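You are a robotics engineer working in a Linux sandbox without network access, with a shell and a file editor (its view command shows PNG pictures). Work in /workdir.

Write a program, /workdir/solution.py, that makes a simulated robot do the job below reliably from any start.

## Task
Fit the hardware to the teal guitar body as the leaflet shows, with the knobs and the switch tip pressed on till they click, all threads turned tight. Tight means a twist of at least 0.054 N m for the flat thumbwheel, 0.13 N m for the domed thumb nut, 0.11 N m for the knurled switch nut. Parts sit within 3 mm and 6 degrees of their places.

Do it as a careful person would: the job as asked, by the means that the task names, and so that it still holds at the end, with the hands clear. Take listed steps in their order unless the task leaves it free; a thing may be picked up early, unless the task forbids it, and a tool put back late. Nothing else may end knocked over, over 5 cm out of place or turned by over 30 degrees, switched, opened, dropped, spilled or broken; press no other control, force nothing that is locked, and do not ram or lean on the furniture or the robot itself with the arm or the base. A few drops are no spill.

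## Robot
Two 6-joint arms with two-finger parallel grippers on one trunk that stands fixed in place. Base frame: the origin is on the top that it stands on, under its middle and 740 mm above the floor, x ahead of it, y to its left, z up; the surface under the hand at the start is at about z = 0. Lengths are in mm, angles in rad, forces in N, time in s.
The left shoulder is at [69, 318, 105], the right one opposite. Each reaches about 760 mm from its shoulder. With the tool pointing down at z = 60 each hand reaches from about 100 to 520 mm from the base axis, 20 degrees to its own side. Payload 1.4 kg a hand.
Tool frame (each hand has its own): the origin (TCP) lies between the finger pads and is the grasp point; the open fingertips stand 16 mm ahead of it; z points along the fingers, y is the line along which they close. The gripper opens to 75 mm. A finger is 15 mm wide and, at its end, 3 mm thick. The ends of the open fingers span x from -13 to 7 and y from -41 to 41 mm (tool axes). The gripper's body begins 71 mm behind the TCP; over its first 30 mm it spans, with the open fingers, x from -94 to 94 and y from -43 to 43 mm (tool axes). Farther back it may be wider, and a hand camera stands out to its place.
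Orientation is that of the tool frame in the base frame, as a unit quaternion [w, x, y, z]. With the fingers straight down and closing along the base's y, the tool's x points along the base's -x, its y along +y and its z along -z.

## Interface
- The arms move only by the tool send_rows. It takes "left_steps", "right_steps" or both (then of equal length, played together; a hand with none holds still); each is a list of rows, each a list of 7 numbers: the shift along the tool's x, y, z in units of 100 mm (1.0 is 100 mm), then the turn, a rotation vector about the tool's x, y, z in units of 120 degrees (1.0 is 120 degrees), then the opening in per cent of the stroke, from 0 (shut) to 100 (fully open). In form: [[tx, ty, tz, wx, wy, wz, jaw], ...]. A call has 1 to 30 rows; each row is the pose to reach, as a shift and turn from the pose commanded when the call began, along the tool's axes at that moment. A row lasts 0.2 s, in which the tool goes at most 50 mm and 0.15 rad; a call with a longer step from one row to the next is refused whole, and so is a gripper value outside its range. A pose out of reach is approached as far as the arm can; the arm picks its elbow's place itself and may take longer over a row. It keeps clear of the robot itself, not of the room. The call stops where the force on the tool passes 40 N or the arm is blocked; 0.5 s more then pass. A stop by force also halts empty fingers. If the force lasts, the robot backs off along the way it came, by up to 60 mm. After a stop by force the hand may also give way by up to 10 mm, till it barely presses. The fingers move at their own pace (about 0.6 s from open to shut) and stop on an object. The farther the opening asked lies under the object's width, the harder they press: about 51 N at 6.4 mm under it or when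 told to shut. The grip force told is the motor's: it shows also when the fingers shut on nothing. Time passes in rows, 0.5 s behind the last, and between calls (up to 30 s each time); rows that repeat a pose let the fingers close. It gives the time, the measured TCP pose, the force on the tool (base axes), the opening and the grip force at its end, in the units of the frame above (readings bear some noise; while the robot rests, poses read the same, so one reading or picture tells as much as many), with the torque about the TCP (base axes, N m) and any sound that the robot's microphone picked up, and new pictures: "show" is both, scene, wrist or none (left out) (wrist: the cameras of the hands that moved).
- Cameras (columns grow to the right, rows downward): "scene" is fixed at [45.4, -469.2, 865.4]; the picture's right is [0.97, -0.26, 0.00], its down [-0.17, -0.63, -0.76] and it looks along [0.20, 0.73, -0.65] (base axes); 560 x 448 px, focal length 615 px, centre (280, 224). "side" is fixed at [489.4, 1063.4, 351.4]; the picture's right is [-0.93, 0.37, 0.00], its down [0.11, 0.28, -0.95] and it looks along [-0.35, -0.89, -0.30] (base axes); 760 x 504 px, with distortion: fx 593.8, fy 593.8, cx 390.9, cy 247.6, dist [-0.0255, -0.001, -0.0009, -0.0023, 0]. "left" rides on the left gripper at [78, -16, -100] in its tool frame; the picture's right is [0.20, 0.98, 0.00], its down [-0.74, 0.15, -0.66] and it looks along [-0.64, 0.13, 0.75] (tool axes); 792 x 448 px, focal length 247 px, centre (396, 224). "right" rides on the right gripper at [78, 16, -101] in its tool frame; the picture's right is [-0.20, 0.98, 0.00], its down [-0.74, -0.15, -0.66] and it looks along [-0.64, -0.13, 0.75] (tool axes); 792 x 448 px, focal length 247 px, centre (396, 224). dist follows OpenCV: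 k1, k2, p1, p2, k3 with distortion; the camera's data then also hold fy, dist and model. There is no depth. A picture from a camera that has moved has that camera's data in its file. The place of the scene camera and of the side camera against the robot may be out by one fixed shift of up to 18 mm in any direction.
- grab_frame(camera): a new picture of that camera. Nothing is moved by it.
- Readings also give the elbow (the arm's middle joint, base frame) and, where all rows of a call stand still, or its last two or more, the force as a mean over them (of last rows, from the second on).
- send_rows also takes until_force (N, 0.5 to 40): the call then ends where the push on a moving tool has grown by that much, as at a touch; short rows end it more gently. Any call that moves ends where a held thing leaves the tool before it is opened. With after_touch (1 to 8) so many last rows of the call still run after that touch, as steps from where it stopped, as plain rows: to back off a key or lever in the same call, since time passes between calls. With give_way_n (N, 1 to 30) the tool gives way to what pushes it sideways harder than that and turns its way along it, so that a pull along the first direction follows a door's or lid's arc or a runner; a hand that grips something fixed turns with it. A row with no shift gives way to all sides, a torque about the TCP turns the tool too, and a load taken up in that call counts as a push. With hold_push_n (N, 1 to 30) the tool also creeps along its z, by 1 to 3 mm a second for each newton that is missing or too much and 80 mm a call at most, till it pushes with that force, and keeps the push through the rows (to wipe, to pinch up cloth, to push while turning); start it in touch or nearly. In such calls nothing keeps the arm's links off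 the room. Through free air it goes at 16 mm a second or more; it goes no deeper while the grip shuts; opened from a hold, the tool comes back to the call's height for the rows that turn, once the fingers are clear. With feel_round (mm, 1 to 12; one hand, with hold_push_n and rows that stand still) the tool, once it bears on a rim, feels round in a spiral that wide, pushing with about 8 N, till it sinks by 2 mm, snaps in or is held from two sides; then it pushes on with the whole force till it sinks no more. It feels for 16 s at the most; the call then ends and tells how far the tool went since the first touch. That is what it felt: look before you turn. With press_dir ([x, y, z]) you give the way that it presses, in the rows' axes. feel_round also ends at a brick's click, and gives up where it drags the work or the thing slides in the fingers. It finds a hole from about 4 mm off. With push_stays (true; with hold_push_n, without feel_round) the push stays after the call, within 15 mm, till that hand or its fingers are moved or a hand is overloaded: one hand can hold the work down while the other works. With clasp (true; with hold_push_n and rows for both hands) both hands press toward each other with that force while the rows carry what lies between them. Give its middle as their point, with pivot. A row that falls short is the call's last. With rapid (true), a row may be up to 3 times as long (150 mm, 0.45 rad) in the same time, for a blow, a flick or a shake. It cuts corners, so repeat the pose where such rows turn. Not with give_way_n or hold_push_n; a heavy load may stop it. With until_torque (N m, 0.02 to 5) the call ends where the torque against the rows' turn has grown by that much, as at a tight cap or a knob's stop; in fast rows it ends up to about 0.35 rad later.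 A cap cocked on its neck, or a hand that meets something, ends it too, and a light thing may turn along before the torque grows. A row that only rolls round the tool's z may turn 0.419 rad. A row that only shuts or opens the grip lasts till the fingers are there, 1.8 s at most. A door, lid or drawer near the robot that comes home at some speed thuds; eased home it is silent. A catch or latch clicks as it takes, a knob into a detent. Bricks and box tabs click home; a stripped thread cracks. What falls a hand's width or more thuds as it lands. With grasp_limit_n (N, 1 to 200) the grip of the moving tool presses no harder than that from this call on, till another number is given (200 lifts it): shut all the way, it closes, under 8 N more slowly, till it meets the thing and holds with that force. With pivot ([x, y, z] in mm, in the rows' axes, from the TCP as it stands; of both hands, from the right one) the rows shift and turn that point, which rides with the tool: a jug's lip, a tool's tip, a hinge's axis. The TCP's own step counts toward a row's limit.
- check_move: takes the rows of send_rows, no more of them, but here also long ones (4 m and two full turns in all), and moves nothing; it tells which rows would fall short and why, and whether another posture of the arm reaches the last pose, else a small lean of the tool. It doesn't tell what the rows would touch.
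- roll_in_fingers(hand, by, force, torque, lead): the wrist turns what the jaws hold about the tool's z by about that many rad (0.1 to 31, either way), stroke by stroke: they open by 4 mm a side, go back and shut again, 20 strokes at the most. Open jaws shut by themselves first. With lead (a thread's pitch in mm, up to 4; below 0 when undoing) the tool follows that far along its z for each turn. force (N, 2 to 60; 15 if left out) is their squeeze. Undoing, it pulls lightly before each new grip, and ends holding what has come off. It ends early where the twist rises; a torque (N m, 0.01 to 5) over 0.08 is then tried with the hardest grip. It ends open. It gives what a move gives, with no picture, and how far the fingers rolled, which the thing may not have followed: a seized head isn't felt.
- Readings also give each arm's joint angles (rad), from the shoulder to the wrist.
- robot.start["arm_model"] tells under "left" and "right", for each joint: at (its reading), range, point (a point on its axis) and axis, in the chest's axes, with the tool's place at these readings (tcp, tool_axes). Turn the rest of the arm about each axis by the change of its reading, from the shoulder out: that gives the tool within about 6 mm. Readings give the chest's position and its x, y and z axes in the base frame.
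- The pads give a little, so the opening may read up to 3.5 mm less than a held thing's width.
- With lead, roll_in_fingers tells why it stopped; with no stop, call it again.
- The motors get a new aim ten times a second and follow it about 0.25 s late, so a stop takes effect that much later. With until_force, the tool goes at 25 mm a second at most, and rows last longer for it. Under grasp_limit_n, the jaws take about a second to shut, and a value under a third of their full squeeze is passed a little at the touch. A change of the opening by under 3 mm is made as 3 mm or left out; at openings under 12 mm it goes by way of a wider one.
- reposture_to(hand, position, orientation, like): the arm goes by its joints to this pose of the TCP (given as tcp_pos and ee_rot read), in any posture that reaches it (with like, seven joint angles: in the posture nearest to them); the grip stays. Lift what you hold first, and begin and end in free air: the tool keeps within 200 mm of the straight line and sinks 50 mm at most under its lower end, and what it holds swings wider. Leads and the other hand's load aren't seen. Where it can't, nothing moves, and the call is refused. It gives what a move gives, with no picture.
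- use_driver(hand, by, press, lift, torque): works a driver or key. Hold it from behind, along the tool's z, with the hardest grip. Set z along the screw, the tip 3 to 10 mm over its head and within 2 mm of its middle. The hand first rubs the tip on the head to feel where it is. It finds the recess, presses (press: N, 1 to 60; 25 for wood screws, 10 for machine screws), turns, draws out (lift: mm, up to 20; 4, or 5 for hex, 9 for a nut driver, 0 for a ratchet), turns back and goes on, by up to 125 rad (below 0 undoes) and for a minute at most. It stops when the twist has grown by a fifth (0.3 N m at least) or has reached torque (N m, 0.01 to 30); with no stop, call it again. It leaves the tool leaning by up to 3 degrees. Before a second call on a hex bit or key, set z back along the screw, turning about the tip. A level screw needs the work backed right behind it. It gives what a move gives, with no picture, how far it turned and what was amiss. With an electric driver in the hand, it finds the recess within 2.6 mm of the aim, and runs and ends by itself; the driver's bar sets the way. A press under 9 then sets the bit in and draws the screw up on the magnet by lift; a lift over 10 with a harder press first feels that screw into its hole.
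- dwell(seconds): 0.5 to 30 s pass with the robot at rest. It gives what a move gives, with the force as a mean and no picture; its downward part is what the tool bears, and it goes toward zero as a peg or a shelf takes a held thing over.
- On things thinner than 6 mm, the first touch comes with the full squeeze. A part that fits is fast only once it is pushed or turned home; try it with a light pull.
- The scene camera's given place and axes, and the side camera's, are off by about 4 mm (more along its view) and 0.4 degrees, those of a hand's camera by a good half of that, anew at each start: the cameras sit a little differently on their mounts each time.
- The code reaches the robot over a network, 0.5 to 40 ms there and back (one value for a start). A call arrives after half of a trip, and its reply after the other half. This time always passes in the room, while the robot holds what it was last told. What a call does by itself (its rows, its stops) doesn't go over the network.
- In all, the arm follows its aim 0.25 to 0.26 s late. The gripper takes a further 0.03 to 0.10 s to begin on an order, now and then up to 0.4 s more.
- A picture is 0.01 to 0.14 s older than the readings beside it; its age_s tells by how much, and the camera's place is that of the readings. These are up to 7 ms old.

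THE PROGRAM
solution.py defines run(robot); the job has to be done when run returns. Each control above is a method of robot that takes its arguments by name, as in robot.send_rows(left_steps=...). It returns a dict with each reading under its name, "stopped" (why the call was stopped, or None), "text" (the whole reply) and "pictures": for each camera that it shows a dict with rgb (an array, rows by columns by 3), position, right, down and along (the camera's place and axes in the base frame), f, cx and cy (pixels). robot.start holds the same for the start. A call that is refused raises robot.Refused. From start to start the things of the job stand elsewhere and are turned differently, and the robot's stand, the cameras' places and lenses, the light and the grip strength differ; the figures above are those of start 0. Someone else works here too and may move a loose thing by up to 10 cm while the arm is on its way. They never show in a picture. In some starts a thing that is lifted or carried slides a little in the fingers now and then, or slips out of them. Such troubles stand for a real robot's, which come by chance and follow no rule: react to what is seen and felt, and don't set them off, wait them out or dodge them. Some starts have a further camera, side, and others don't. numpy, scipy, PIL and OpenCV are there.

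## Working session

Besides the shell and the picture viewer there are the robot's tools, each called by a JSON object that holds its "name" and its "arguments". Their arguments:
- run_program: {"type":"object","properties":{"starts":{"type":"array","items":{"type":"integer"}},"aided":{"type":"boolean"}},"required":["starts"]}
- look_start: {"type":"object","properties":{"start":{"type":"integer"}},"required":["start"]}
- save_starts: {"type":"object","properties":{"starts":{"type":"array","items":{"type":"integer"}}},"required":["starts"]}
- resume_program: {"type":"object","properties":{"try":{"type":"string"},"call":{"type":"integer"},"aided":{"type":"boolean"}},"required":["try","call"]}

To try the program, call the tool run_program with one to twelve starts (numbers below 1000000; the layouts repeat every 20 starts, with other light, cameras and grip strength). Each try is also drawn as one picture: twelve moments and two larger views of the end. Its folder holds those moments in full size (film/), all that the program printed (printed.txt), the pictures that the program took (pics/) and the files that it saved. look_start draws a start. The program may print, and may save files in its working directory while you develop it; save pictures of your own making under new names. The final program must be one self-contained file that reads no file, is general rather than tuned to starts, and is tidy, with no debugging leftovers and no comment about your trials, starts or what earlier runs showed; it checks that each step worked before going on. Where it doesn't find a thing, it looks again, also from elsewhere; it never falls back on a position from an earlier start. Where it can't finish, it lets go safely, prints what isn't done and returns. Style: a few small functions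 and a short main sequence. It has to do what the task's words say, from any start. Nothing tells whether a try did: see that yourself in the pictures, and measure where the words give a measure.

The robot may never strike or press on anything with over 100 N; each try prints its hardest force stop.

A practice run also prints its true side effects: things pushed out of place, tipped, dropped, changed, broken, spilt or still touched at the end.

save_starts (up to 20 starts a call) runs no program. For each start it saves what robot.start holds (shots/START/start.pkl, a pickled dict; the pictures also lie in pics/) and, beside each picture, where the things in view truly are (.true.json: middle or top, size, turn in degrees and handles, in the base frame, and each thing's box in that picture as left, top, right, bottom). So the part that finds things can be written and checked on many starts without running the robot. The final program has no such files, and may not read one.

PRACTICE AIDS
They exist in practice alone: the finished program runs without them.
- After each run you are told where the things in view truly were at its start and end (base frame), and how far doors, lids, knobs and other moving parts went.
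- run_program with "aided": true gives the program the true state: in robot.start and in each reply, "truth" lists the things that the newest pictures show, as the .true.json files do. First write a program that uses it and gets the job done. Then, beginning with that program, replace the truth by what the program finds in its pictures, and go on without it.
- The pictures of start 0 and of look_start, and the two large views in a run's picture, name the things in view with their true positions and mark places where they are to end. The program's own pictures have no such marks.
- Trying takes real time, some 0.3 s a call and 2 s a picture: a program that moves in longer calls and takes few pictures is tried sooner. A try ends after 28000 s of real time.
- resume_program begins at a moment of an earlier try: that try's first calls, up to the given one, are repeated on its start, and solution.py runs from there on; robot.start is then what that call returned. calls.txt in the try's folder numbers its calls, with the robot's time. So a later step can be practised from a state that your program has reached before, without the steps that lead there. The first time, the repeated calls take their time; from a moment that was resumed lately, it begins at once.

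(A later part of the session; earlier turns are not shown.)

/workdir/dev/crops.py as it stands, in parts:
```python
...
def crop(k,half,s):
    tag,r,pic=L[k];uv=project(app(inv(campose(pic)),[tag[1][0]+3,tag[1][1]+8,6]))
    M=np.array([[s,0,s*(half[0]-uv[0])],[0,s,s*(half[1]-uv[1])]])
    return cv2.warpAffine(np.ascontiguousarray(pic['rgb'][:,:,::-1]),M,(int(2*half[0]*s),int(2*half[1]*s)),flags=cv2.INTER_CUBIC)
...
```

View /tmp/chk/sw0.png

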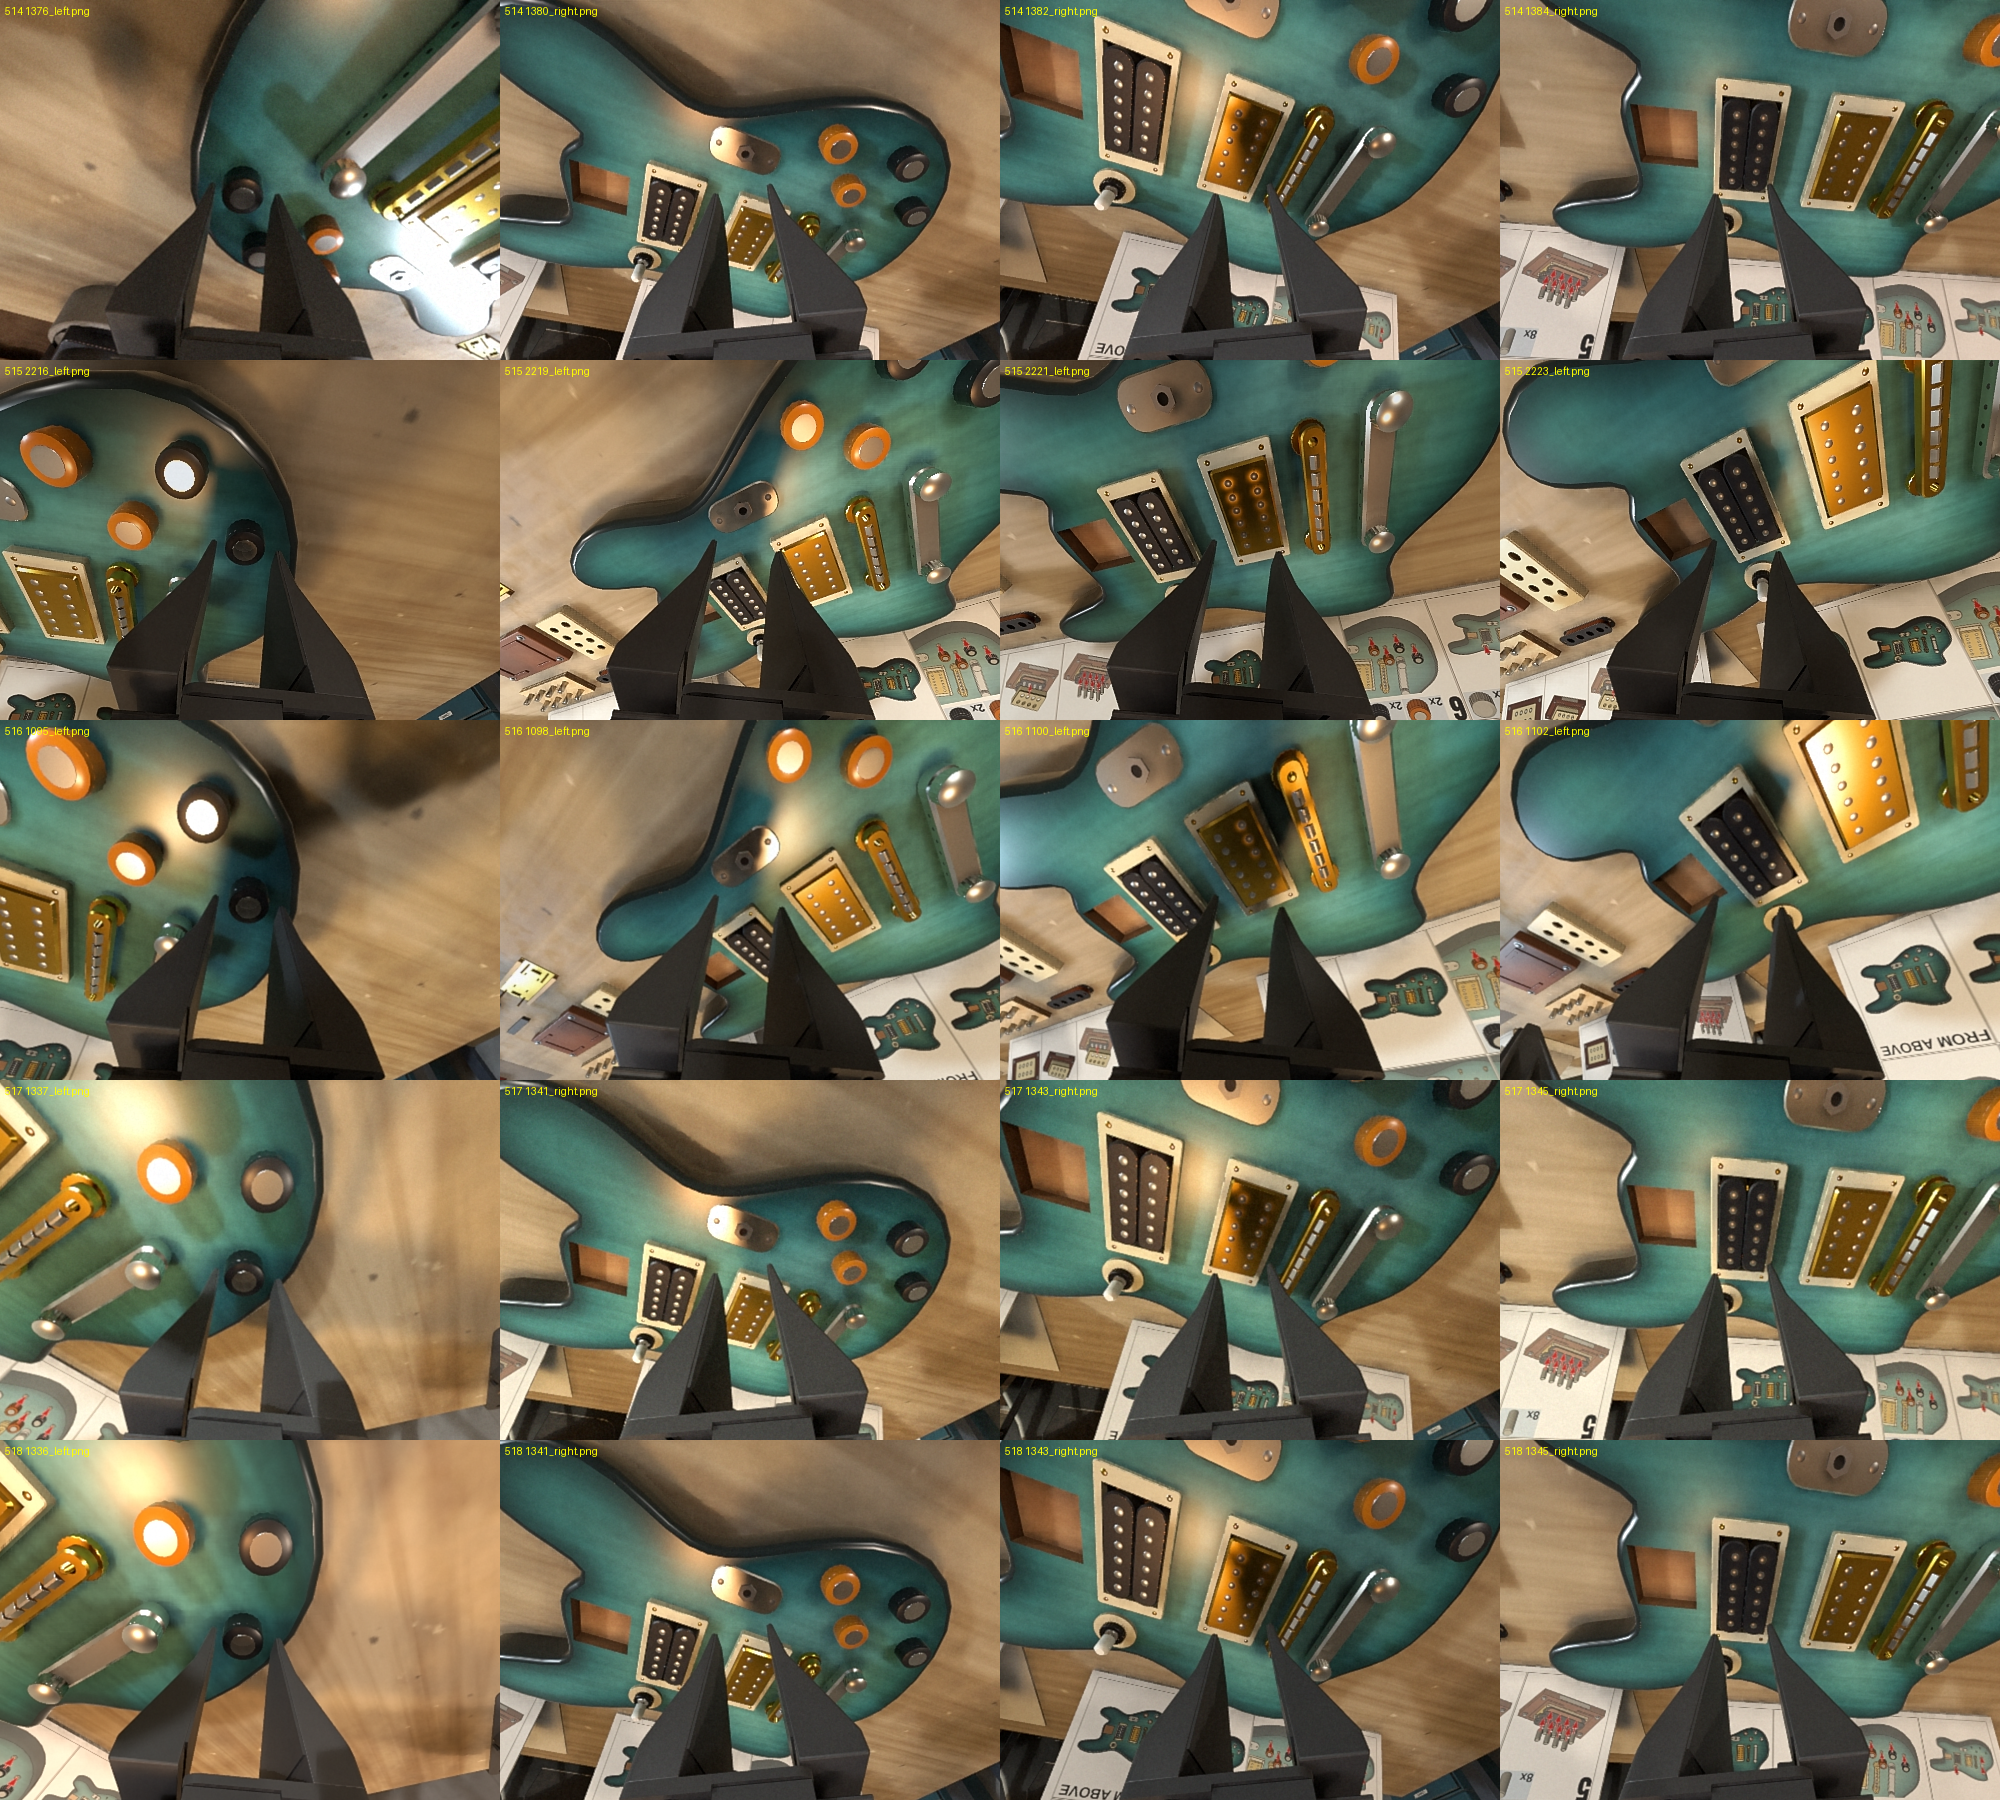

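View /tmp/chk/sw1.png

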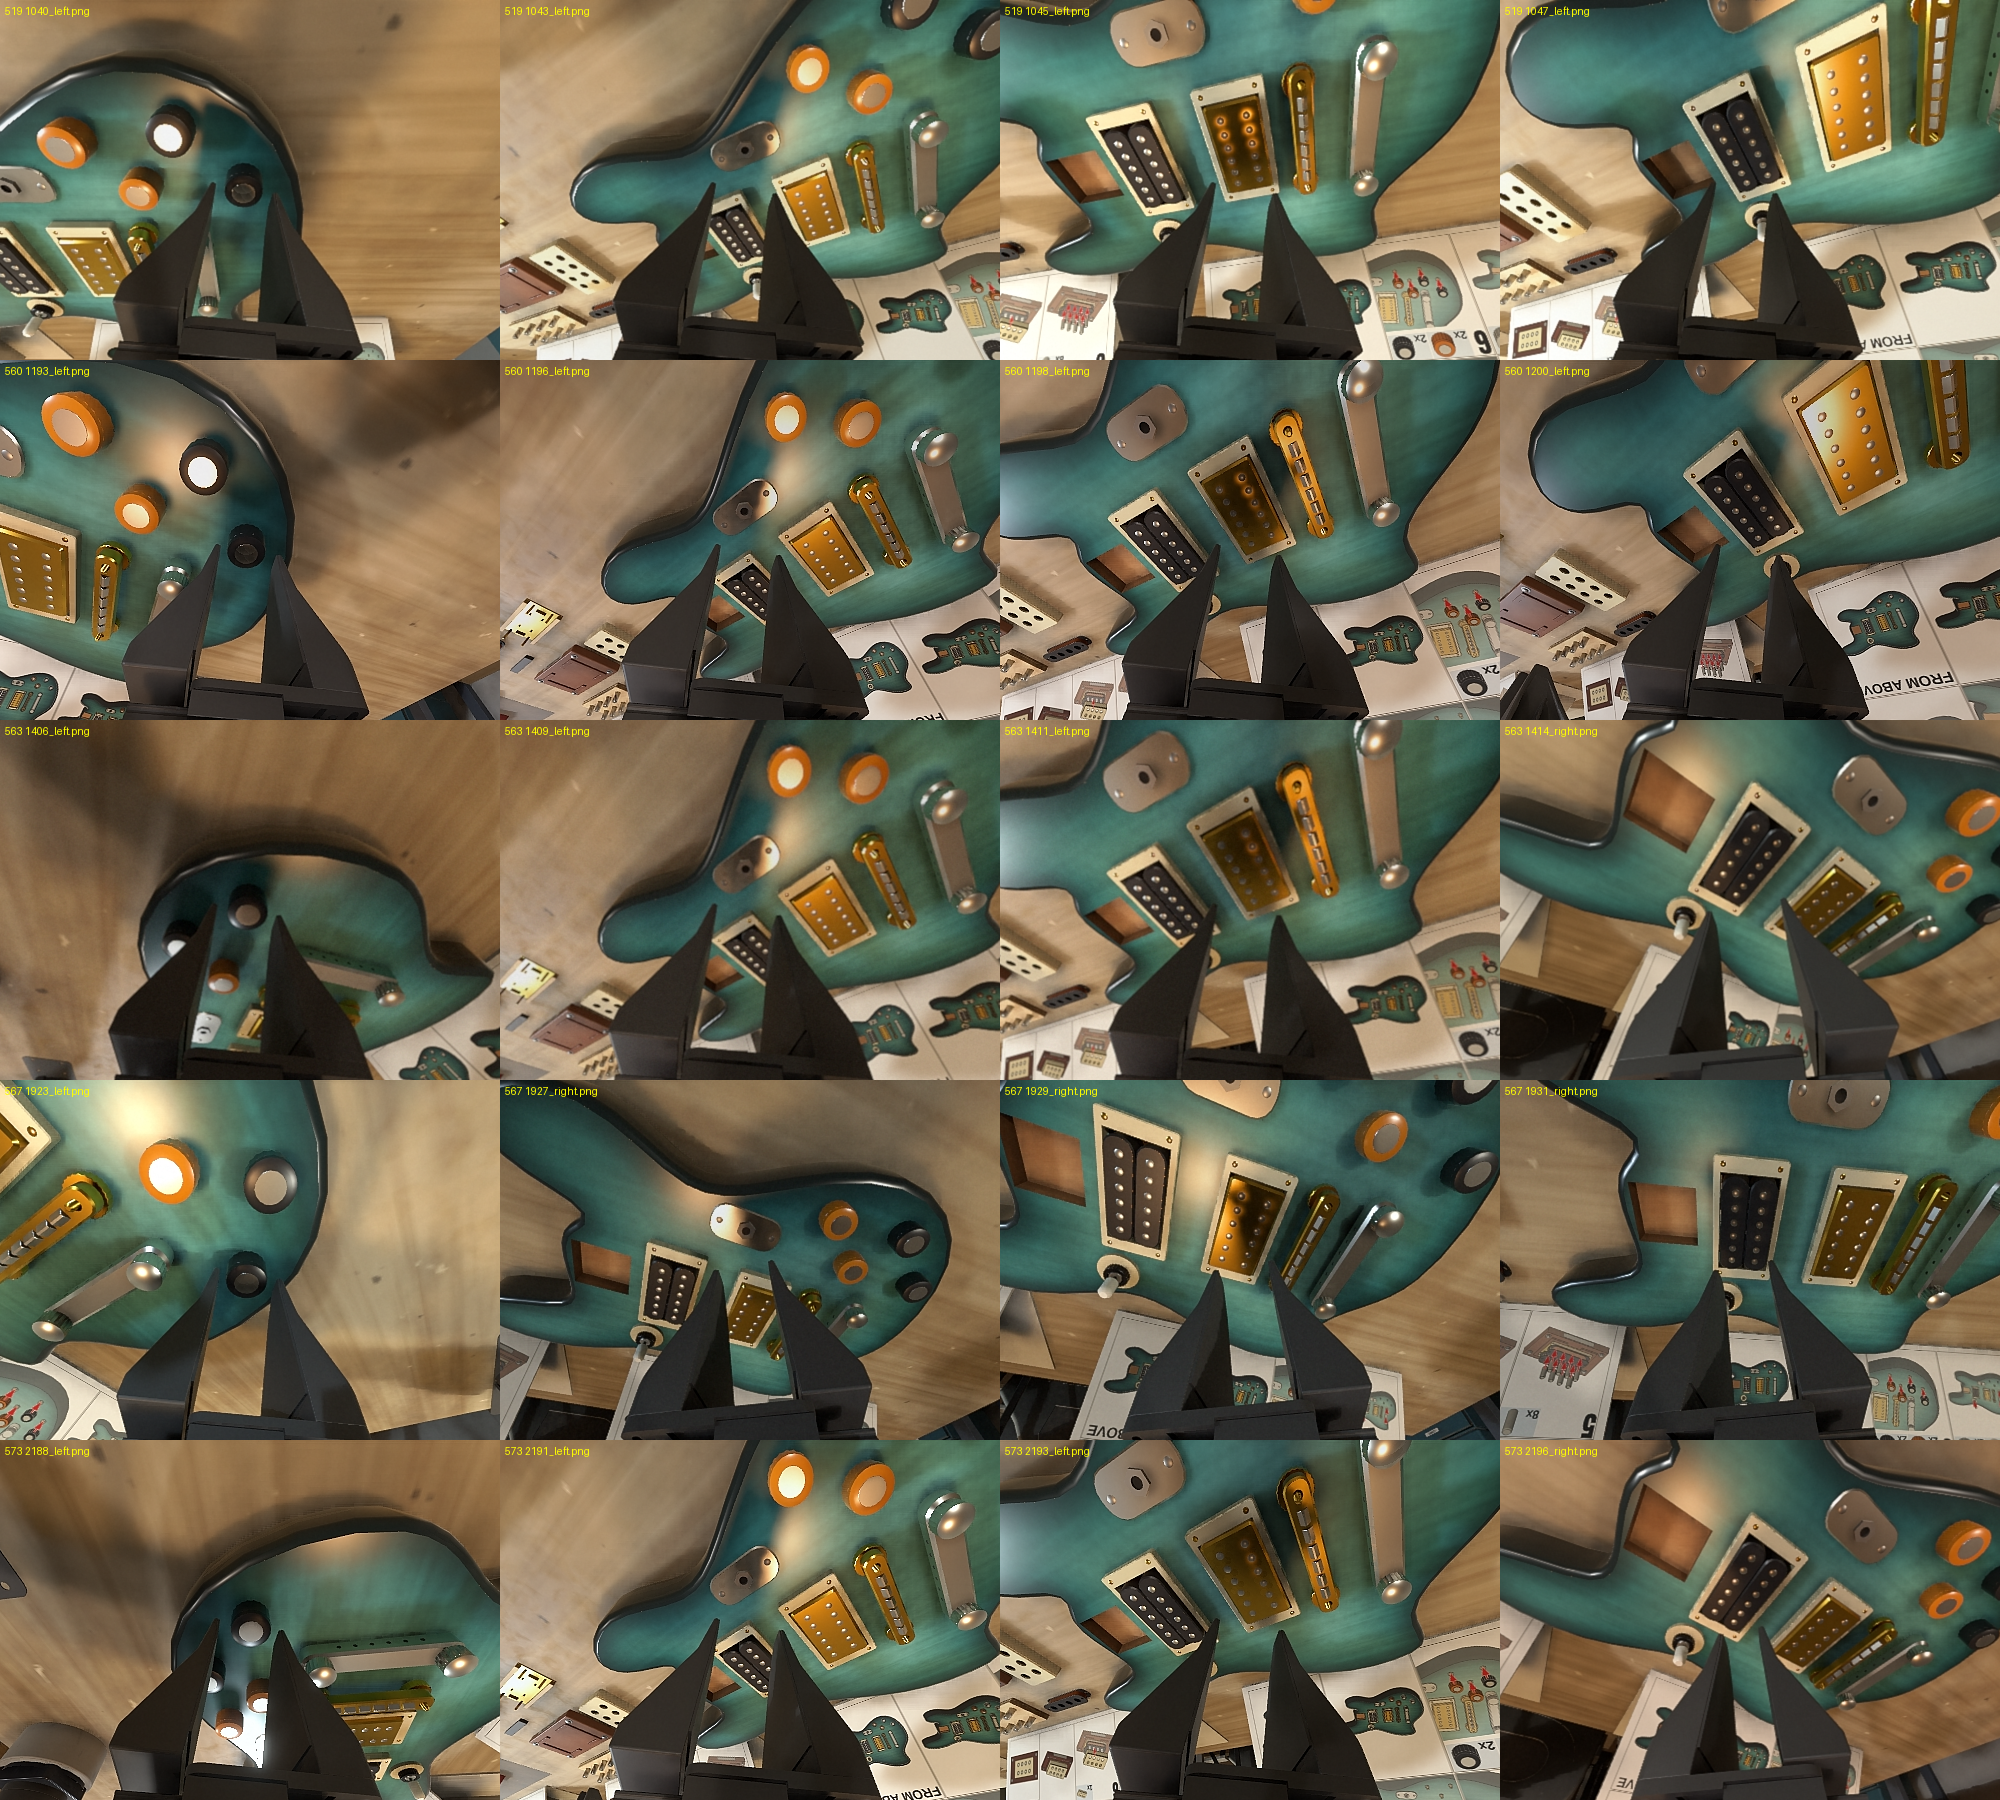

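```bash
cd /workdir; cat > /tmp/chk/m3.py <<'E'
import glob,os,re
from PIL import Image, ImageDraw
def pics(r):
    p=glob.glob(r+'/pics/*.png')
    return sorted(p,key=lambda s:int(os.path.basename(s).split('_')[0]))
W=Image.new('RGB',(660*3,374*4))
n=0
for s in ('516','560'):
    p=pics('/workdir/runs/072_start'+s)
    for k in (-10,-9,-8,-7,-3,-2):
        im=Image.open(p[k]).convert('RGB').resize((660,374),Image.LANCZOS)
        ImageDraw.Draw(im).text((5,5),s+' '+os.path.basename(p[k]),fill=(255,255,0))
        W.paste(im,(660*(n%3),374*(n//3))); n+=1
W.save('/tmp/chk/sw2.png')
E
python3 /tmp/chk/m3.py; for r in runs/072_start*; do echo $r $(awk '{print $4}' $r/calls.txt | sort | uniq -c | tr '\n' ' '); done; ls runs/072_start567/pics/*.png | wc -l; grep -n roll_in runs/072_start567/calls.txt | awk '{printf "%s@%s ",$1,$2}'; echo;  grep -n roll_in runs/072_start517/calls.txt | awk '{printf "%s@%s ",$1,$2}'
```

```text
runs/072_start514 80 check_move 277 grab_frame 969 send_rows
runs/072_start515 1040 check_move 292 grab_frame 835 send_rows
runs/072_start516 28 check_move 267 grab_frame 754 send_rows
runs/072_start517 71 check_move 273 grab_frame 943 send_rows
runs/072_start518 79 check_move 272 grab_frame 937 send_rows
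runs/072_start519 21 check_move 255 grab_frame 720 send_rows
runs/072_start560 89 check_move 257 grab_frame 800 send_rows
runs/072_start563 220 check_move 264 grab_frame 878 send_rows
runs/072_start567 117 check_move 380 grab_frame 1369 send_rows
runs/072_start573 1038 check_move 259 grab_frame 846 send_rows
384
```

View /tmp/chk/sw2.png

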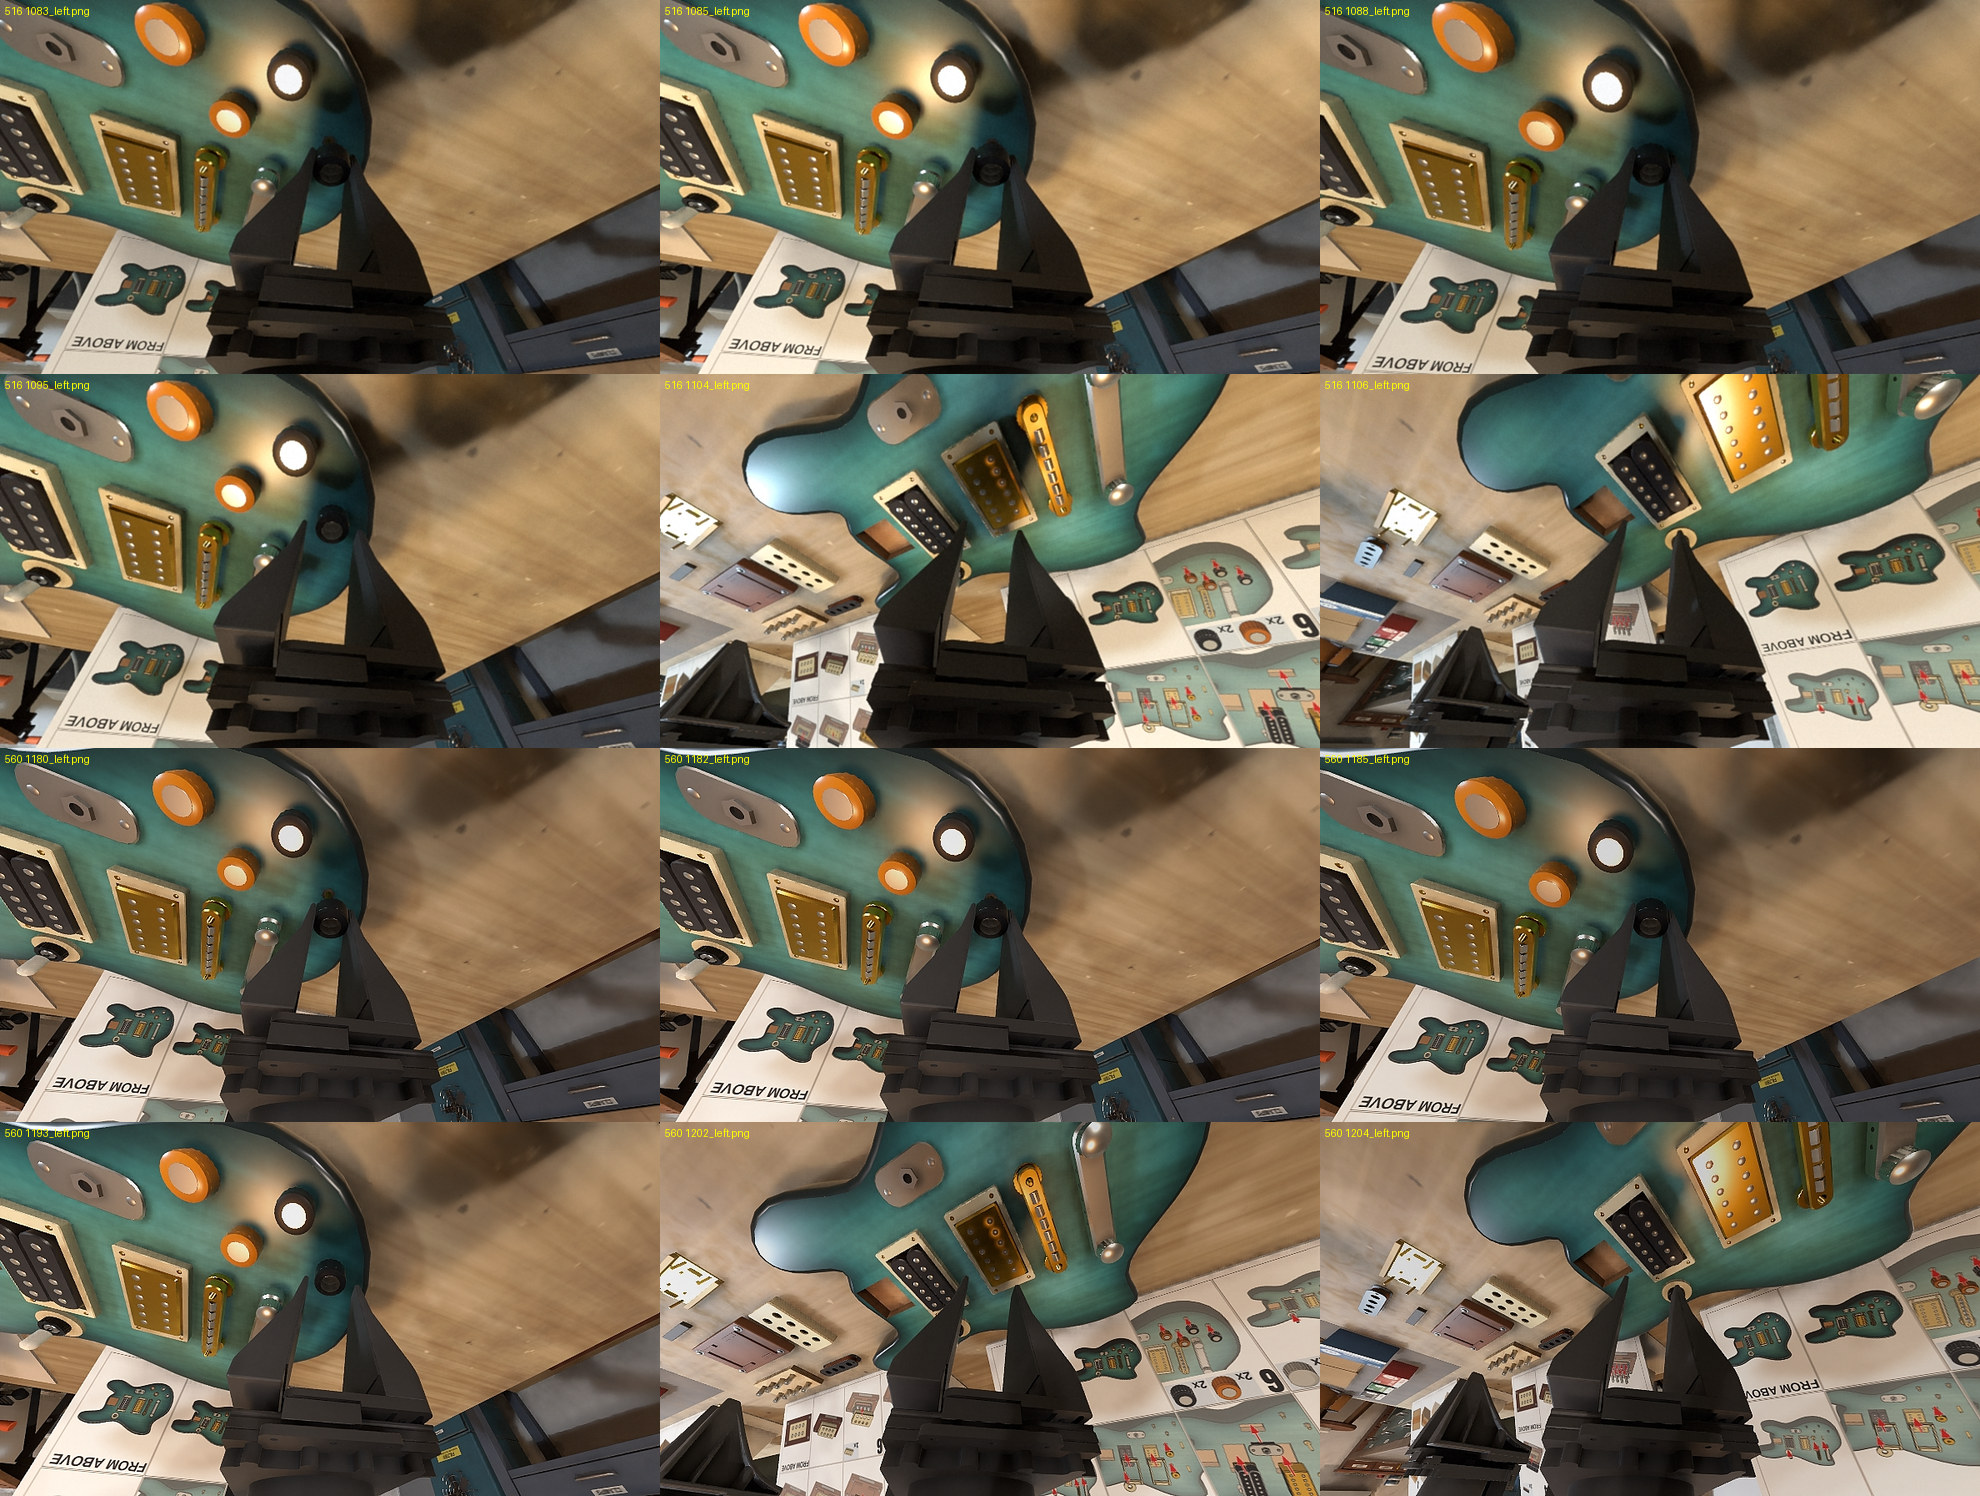

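View /workdir/runs/072_start567/film.png

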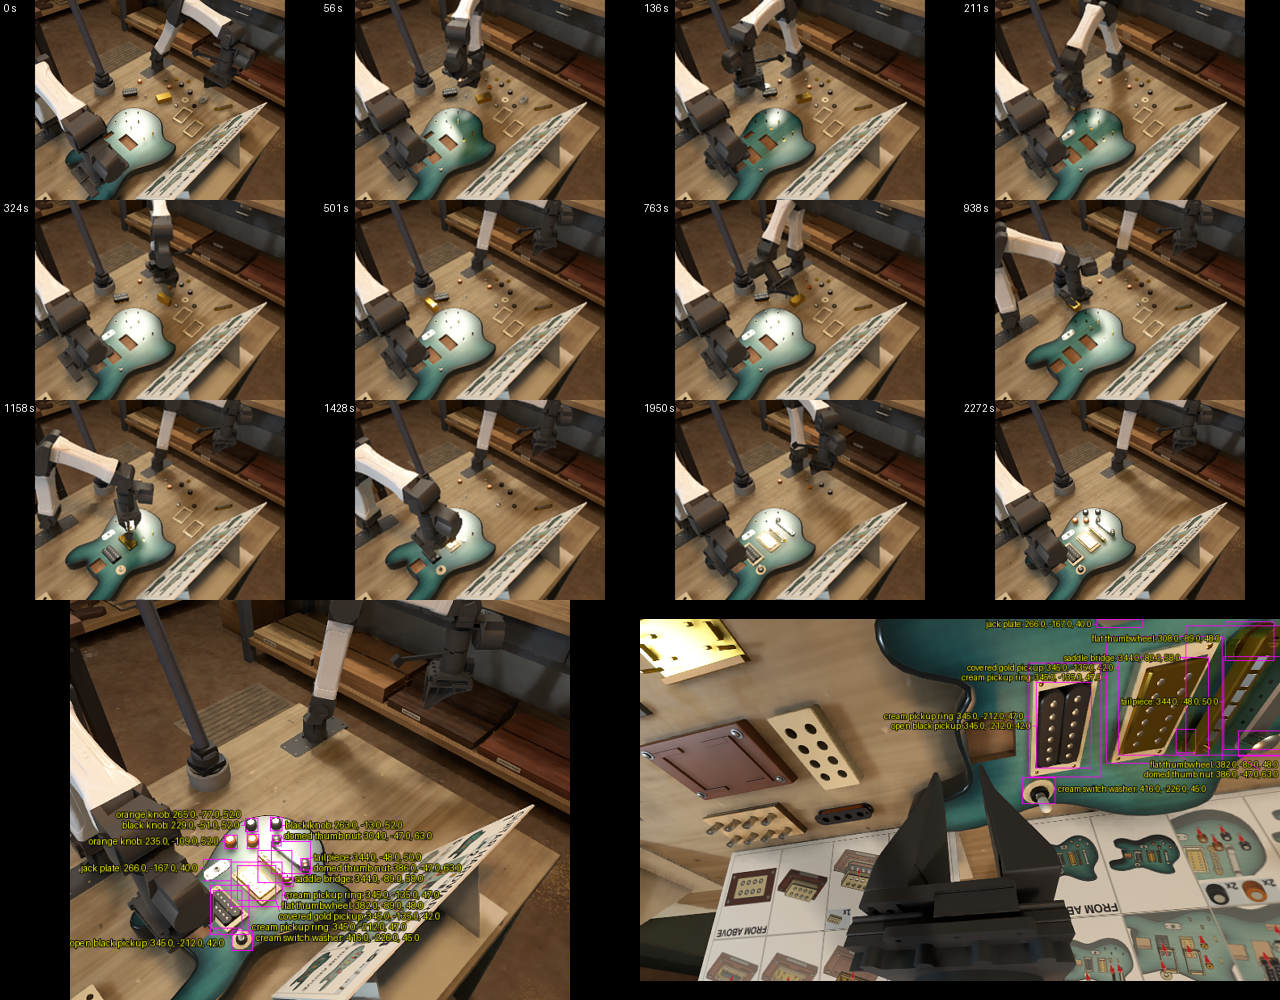

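```bash
cd /workdir; cat > /tmp/chk/m4.py <<'E'
import glob,os,re,json,sys
from PIL import Image, ImageDraw
def pics(r):
    p=glob.glob(r+'/pics/*.png')
    return sorted(p,key=lambda s:int(os.path.basename(s).split('_')[0]))
s=sys.argv[1]; a,b=int(sys.argv[2]),int(sys.argv[3]); step=int(sys.argv[4])
p=pics('/workdir/runs/072_start'+s)[a:b:step]
cols=8
w,h=250,180
W=Image.new('RGB',(w*cols,h*((len(p)+cols-1)//cols)))
for n,f in enumerate(p):
    im=Image.open(f).convert('RGB')
    if im.size[0]==792: im=im.crop((170,20,620,344))
    im=im.resize((w,h),Image.LANCZOS)
    ImageDraw.Draw(im).text((3,3),f'{a+n*step} '+os.path.basename(f),fill=(255,255,0))
    W.paste(im,(w*(n%cols),h*(n//cols)))
W.save(sys.argv[5])
E
python3 /tmp/chk/m4.py 567 40 200 2 /tmp/chk/a567.png; cat runs/072_start567/pics/$(ls runs/072_start567/pics | grep json | sed -n 50p)
```

```text
{"position": [112.3, -73.7, 162.2], "right": [-0.8787, 0.4775, -0.0059], "down": [0.3647, 0.6788, 0.6374], "along": [0.3083, 0.5579, -0.7705], "f": 247.4, "cx": 396.0, "cy": 224.0, "age_s": 0.029}
```

View /tmp/chk/a567.png

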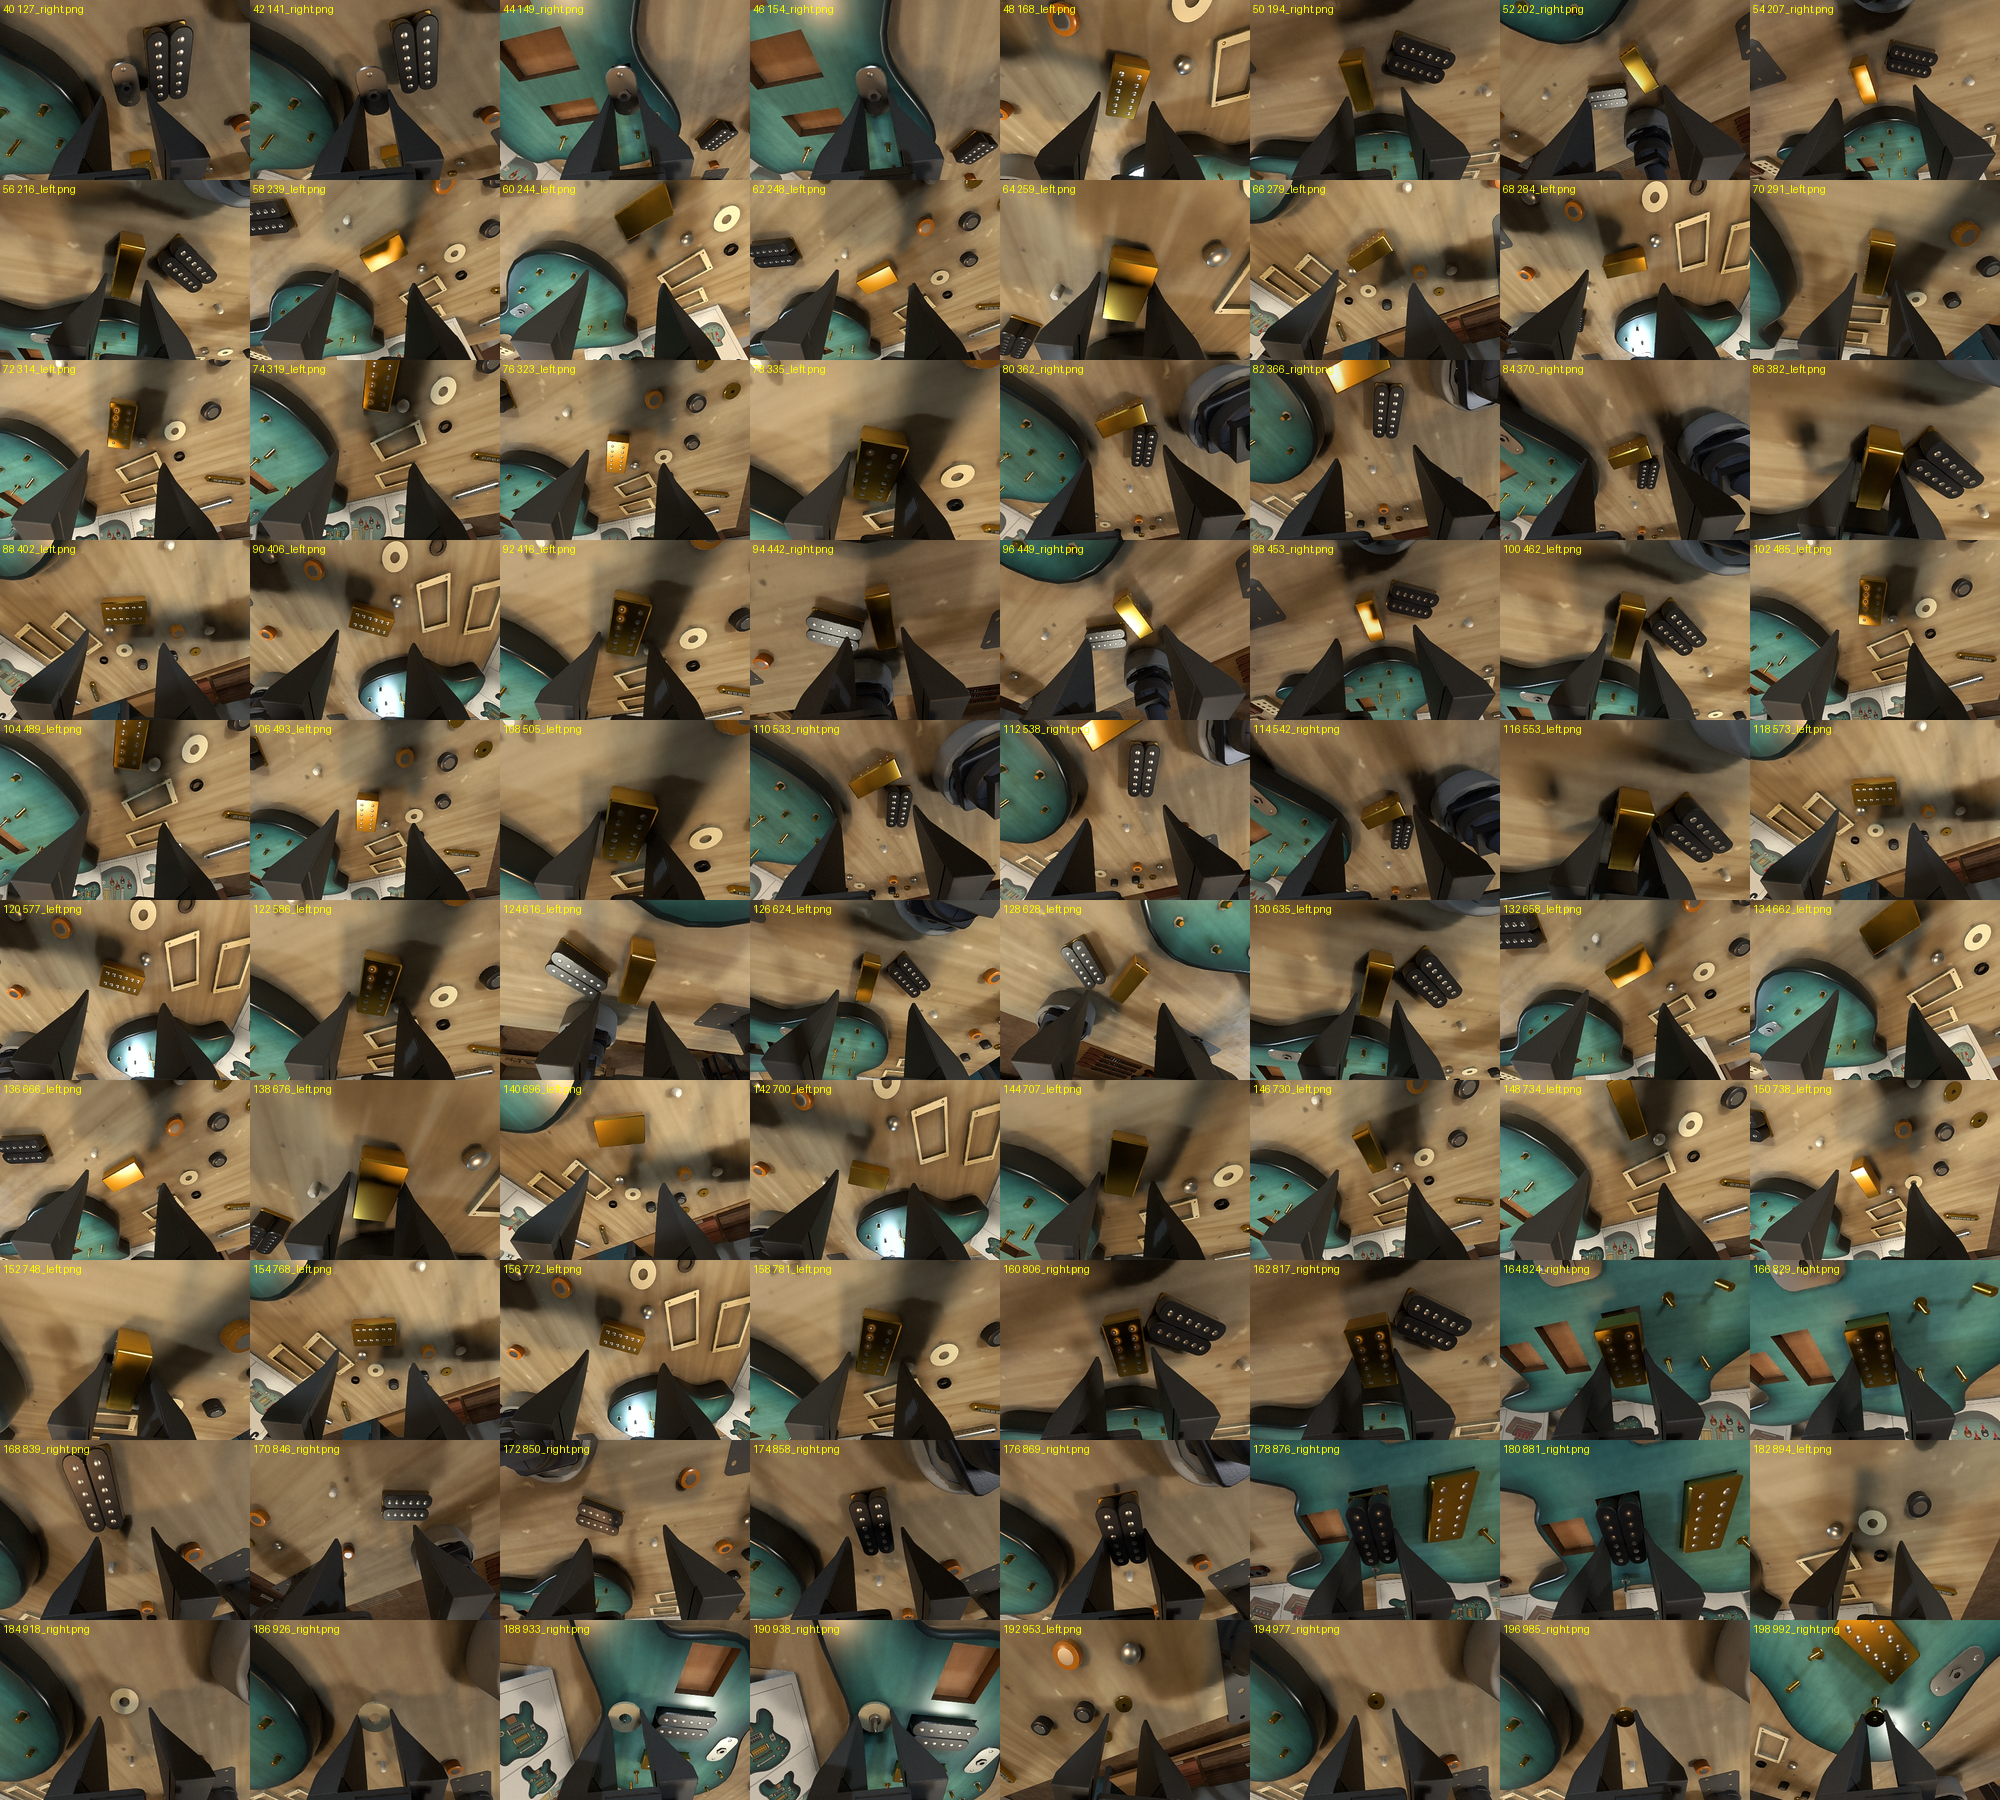

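```bash
cd /workdir; cat > /tmp/chk/m5.py <<'E'
import glob,os
from PIL import Image, ImageDraw
def pics(r):
    p=glob.glob(r+'/pics/*.png')
    return sorted(p,key=lambda s:int(os.path.basename(s).split('_')[0]))
p=pics('/workdir/runs/072_start567')
idx=[48,49,50,78,79,80,158,159,160]
W=Image.new('RGB',(660*3,374*3))
for n,k in enumerate(idx):
    im=Image.open(p[k]).convert('RGB').resize((660,374),Image.LANCZOS)
    ImageDraw.Draw(im).text((5,5),os.path.basename(p[k]),fill=(255,255,0))
    W.paste(im,(660*(n%3),374*(n//3)))
W.save('/tmp/chk/b567.png')
E
python3 /tmp/chk/m5.py; grep -n "^def " solution.py | sed -n 1,200p | awk -F'def ' '{printf "%s%s | ",$1,$2}'; sed -n 160,200p runs/072_start567/calls.txt | tr '\n' ';'
```

```text
33:twist(x): | 40:untwist(pose): | 44:shift(x=0.0, y=0.0, z=0.0): | 48:turn(degrees, axis=(0, 0, 1)): | 52:apply(pose, points): | 56:bearing(vector): | 60:tilt(pose): | 65:spread(x, y, z, lean, yaw): | 70:span(reach, step=0.5): | 74:upright(pose): | 78:leant(degrees): | 83:pointed(hand, way, degrees): | 89:poised(hand, height): | 94:line(start, end, step, angle): | 105:disc(radius, z, x=0.0, y=0.0): | 110:plate(length, width, z, corner=0.0, x=0.0, y=0.0): | 117:lathe(profile, x=0.0, y=0.0): | 121:bar(length, width, foot, top, corner=0.0, bevel=0.0, x=0.0, y=0.0): | 126:peg(radius, foot, top, x, y): | 137:fingers(gap): | 144:hand_points(gap): | 219:poles(z): | 223:holes(radius, z, apart): | 227:knob(name, finish): | 256:fallen(kind, degrees, solids=None, marks=(), **changes): | 311:rests_of(kind): | 318:teal(colour): | 322:sample(image, pixels): | 328:tones(colour): | 334:grain(image, faint): | 341:colour_grain(image): | 519:squared(pose): | 793:spot_body(view): | 810:fit_body(view, rough, screens=()): | 816:seat_camera(arm, views): | 829:calibrate(arms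, sights, body): | 854:look_from(arm, radius, out, roll, stoop=0): | 861:sight_body(view): | 866:find_body(arms): | 876:study_body(arms, body): | 896:stencil(kind, yaw): | 908:likely_places(view, kind, area, reach): | 952:has_finish(view, kind, pose): | 968:match(view, kind, rough): | 974:matches(view, kind, area, reach): | 979:seen_in_all(views, part): | 986:parts_in(view, kinds, least_score): | 994:sift(sightings): | 1061:survey(bench, kinds, least_score=0.62): | 1074:find(bench, kind): | 1085:strays(bench, views, kind, area): | 1096:look_round(bench, arm, kind, heading=(0, 0, 0)): | 1112:opening_for(kind): | 1116:grips(bench, arm, part, leans): | 1132:ways_to_right(kind, held): | 1137:good_grip(bench, arm, part, lean): | 1147:any_grip(bench, part): | 1167:see_standing(view, part, reach): | 1177:spot_again(view, part): | 1190:lowest_tip(arm): | 1194:land_round(arm, part, grip): | 1218:close_on(arm, part, grip, height): | 1242:take(bench, arm, part, hand, height=0): | 1257:see_load(arm, view, tolerance=1.2): | 1268:let_go(arm, opening): | 1274:free_spots(bench, kind, arms): | 1289:resting_pose(bench, giver, taker, lean): | 1301:hand_over(bench, giver, taker, lean=0): | 1318:uncover(bench, part): | 1326:check_saddles(bench, arm, view): | 1335:fetch(bench, arm, kind, lean): | 1366:see_body(bench, arm, covered=()): | 1383:placing(bench, arm, step, held): | 1398:choose_arm(bench, step): | 1408:load_on_body(bench, arm, step): | 1413:catches(bench, arm, step): | 1425:goes_on(bench, arm, step): | 1436:likeliest_offset(misses, play): | 1445:insert(bench, arm, step): | 1471:lower(bench, arm, step): | 1482:click_on(arm, shoves): | 1494:press_home(bench, arm, step): | 1510:stroke_of(bench, arm, step): | 1522:screw(bench, arm, step): | 1552:screw_again(bench, arm, step): | 1562:seen_height(bench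, view, step): | 1576:put_on(bench, arm, step): | 1591:hover(bench, arm, step, roll): | 1596:inspect(bench, arm, step): | 1613:is_home(bench, arm, step): | 1617:fit_part(bench, step): | 1633:free_hands(bench): | 1647:persist(action, tries): | 1657:do_step(bench, step): | 1662:set_up(arms): | 1670:withdraw(arms, bench): | 1680:run(robot): | 160 212.0 s send_rows;161 212.9 s send_rows;162 216.7 s send_rows;163 216.7 s check_move;164 218.9 s send_rows;165 220.4 s send_rows;166 220.4 s grab_frame;167 221.2 s send_rows;168 222.2 s send_rows;169 223.1 s send_rows;170 225.6 s send_rows;171 225.7 s grab_frame;172 228.5 s send_rows;173 228.5 s grab_frame;174 231.3 s send_rows;175 231.3 s grab_frame;176 234.1 s send_rows;177 234.1 s grab_frame;178 236.9 s send_rows;179 236.9 s grab_frame;180 240.3 s send_rows;181 242.8 s send_rows;182 242.8 s check_move;183 246.6 s send_rows;184 248.3 s send_rows;185 248.3 s grab_frame;186 249.2 s send_rows;187 250.1 s send_rows;188 251.8 s send_rows;189 253.3 s send_rows;190 253.3 s grab_frame;191 254.7 s send_rows;192 255.6 s send_rows;193 256.6 s send_rows;194 257.7 s send_rows;195 258.6 s send_rows;196 258.9 s check_move;197 258.9 s check_move;198 260.1 s send_rows;199 263.4 s send_rows;200 264.7 s send_rows;
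```

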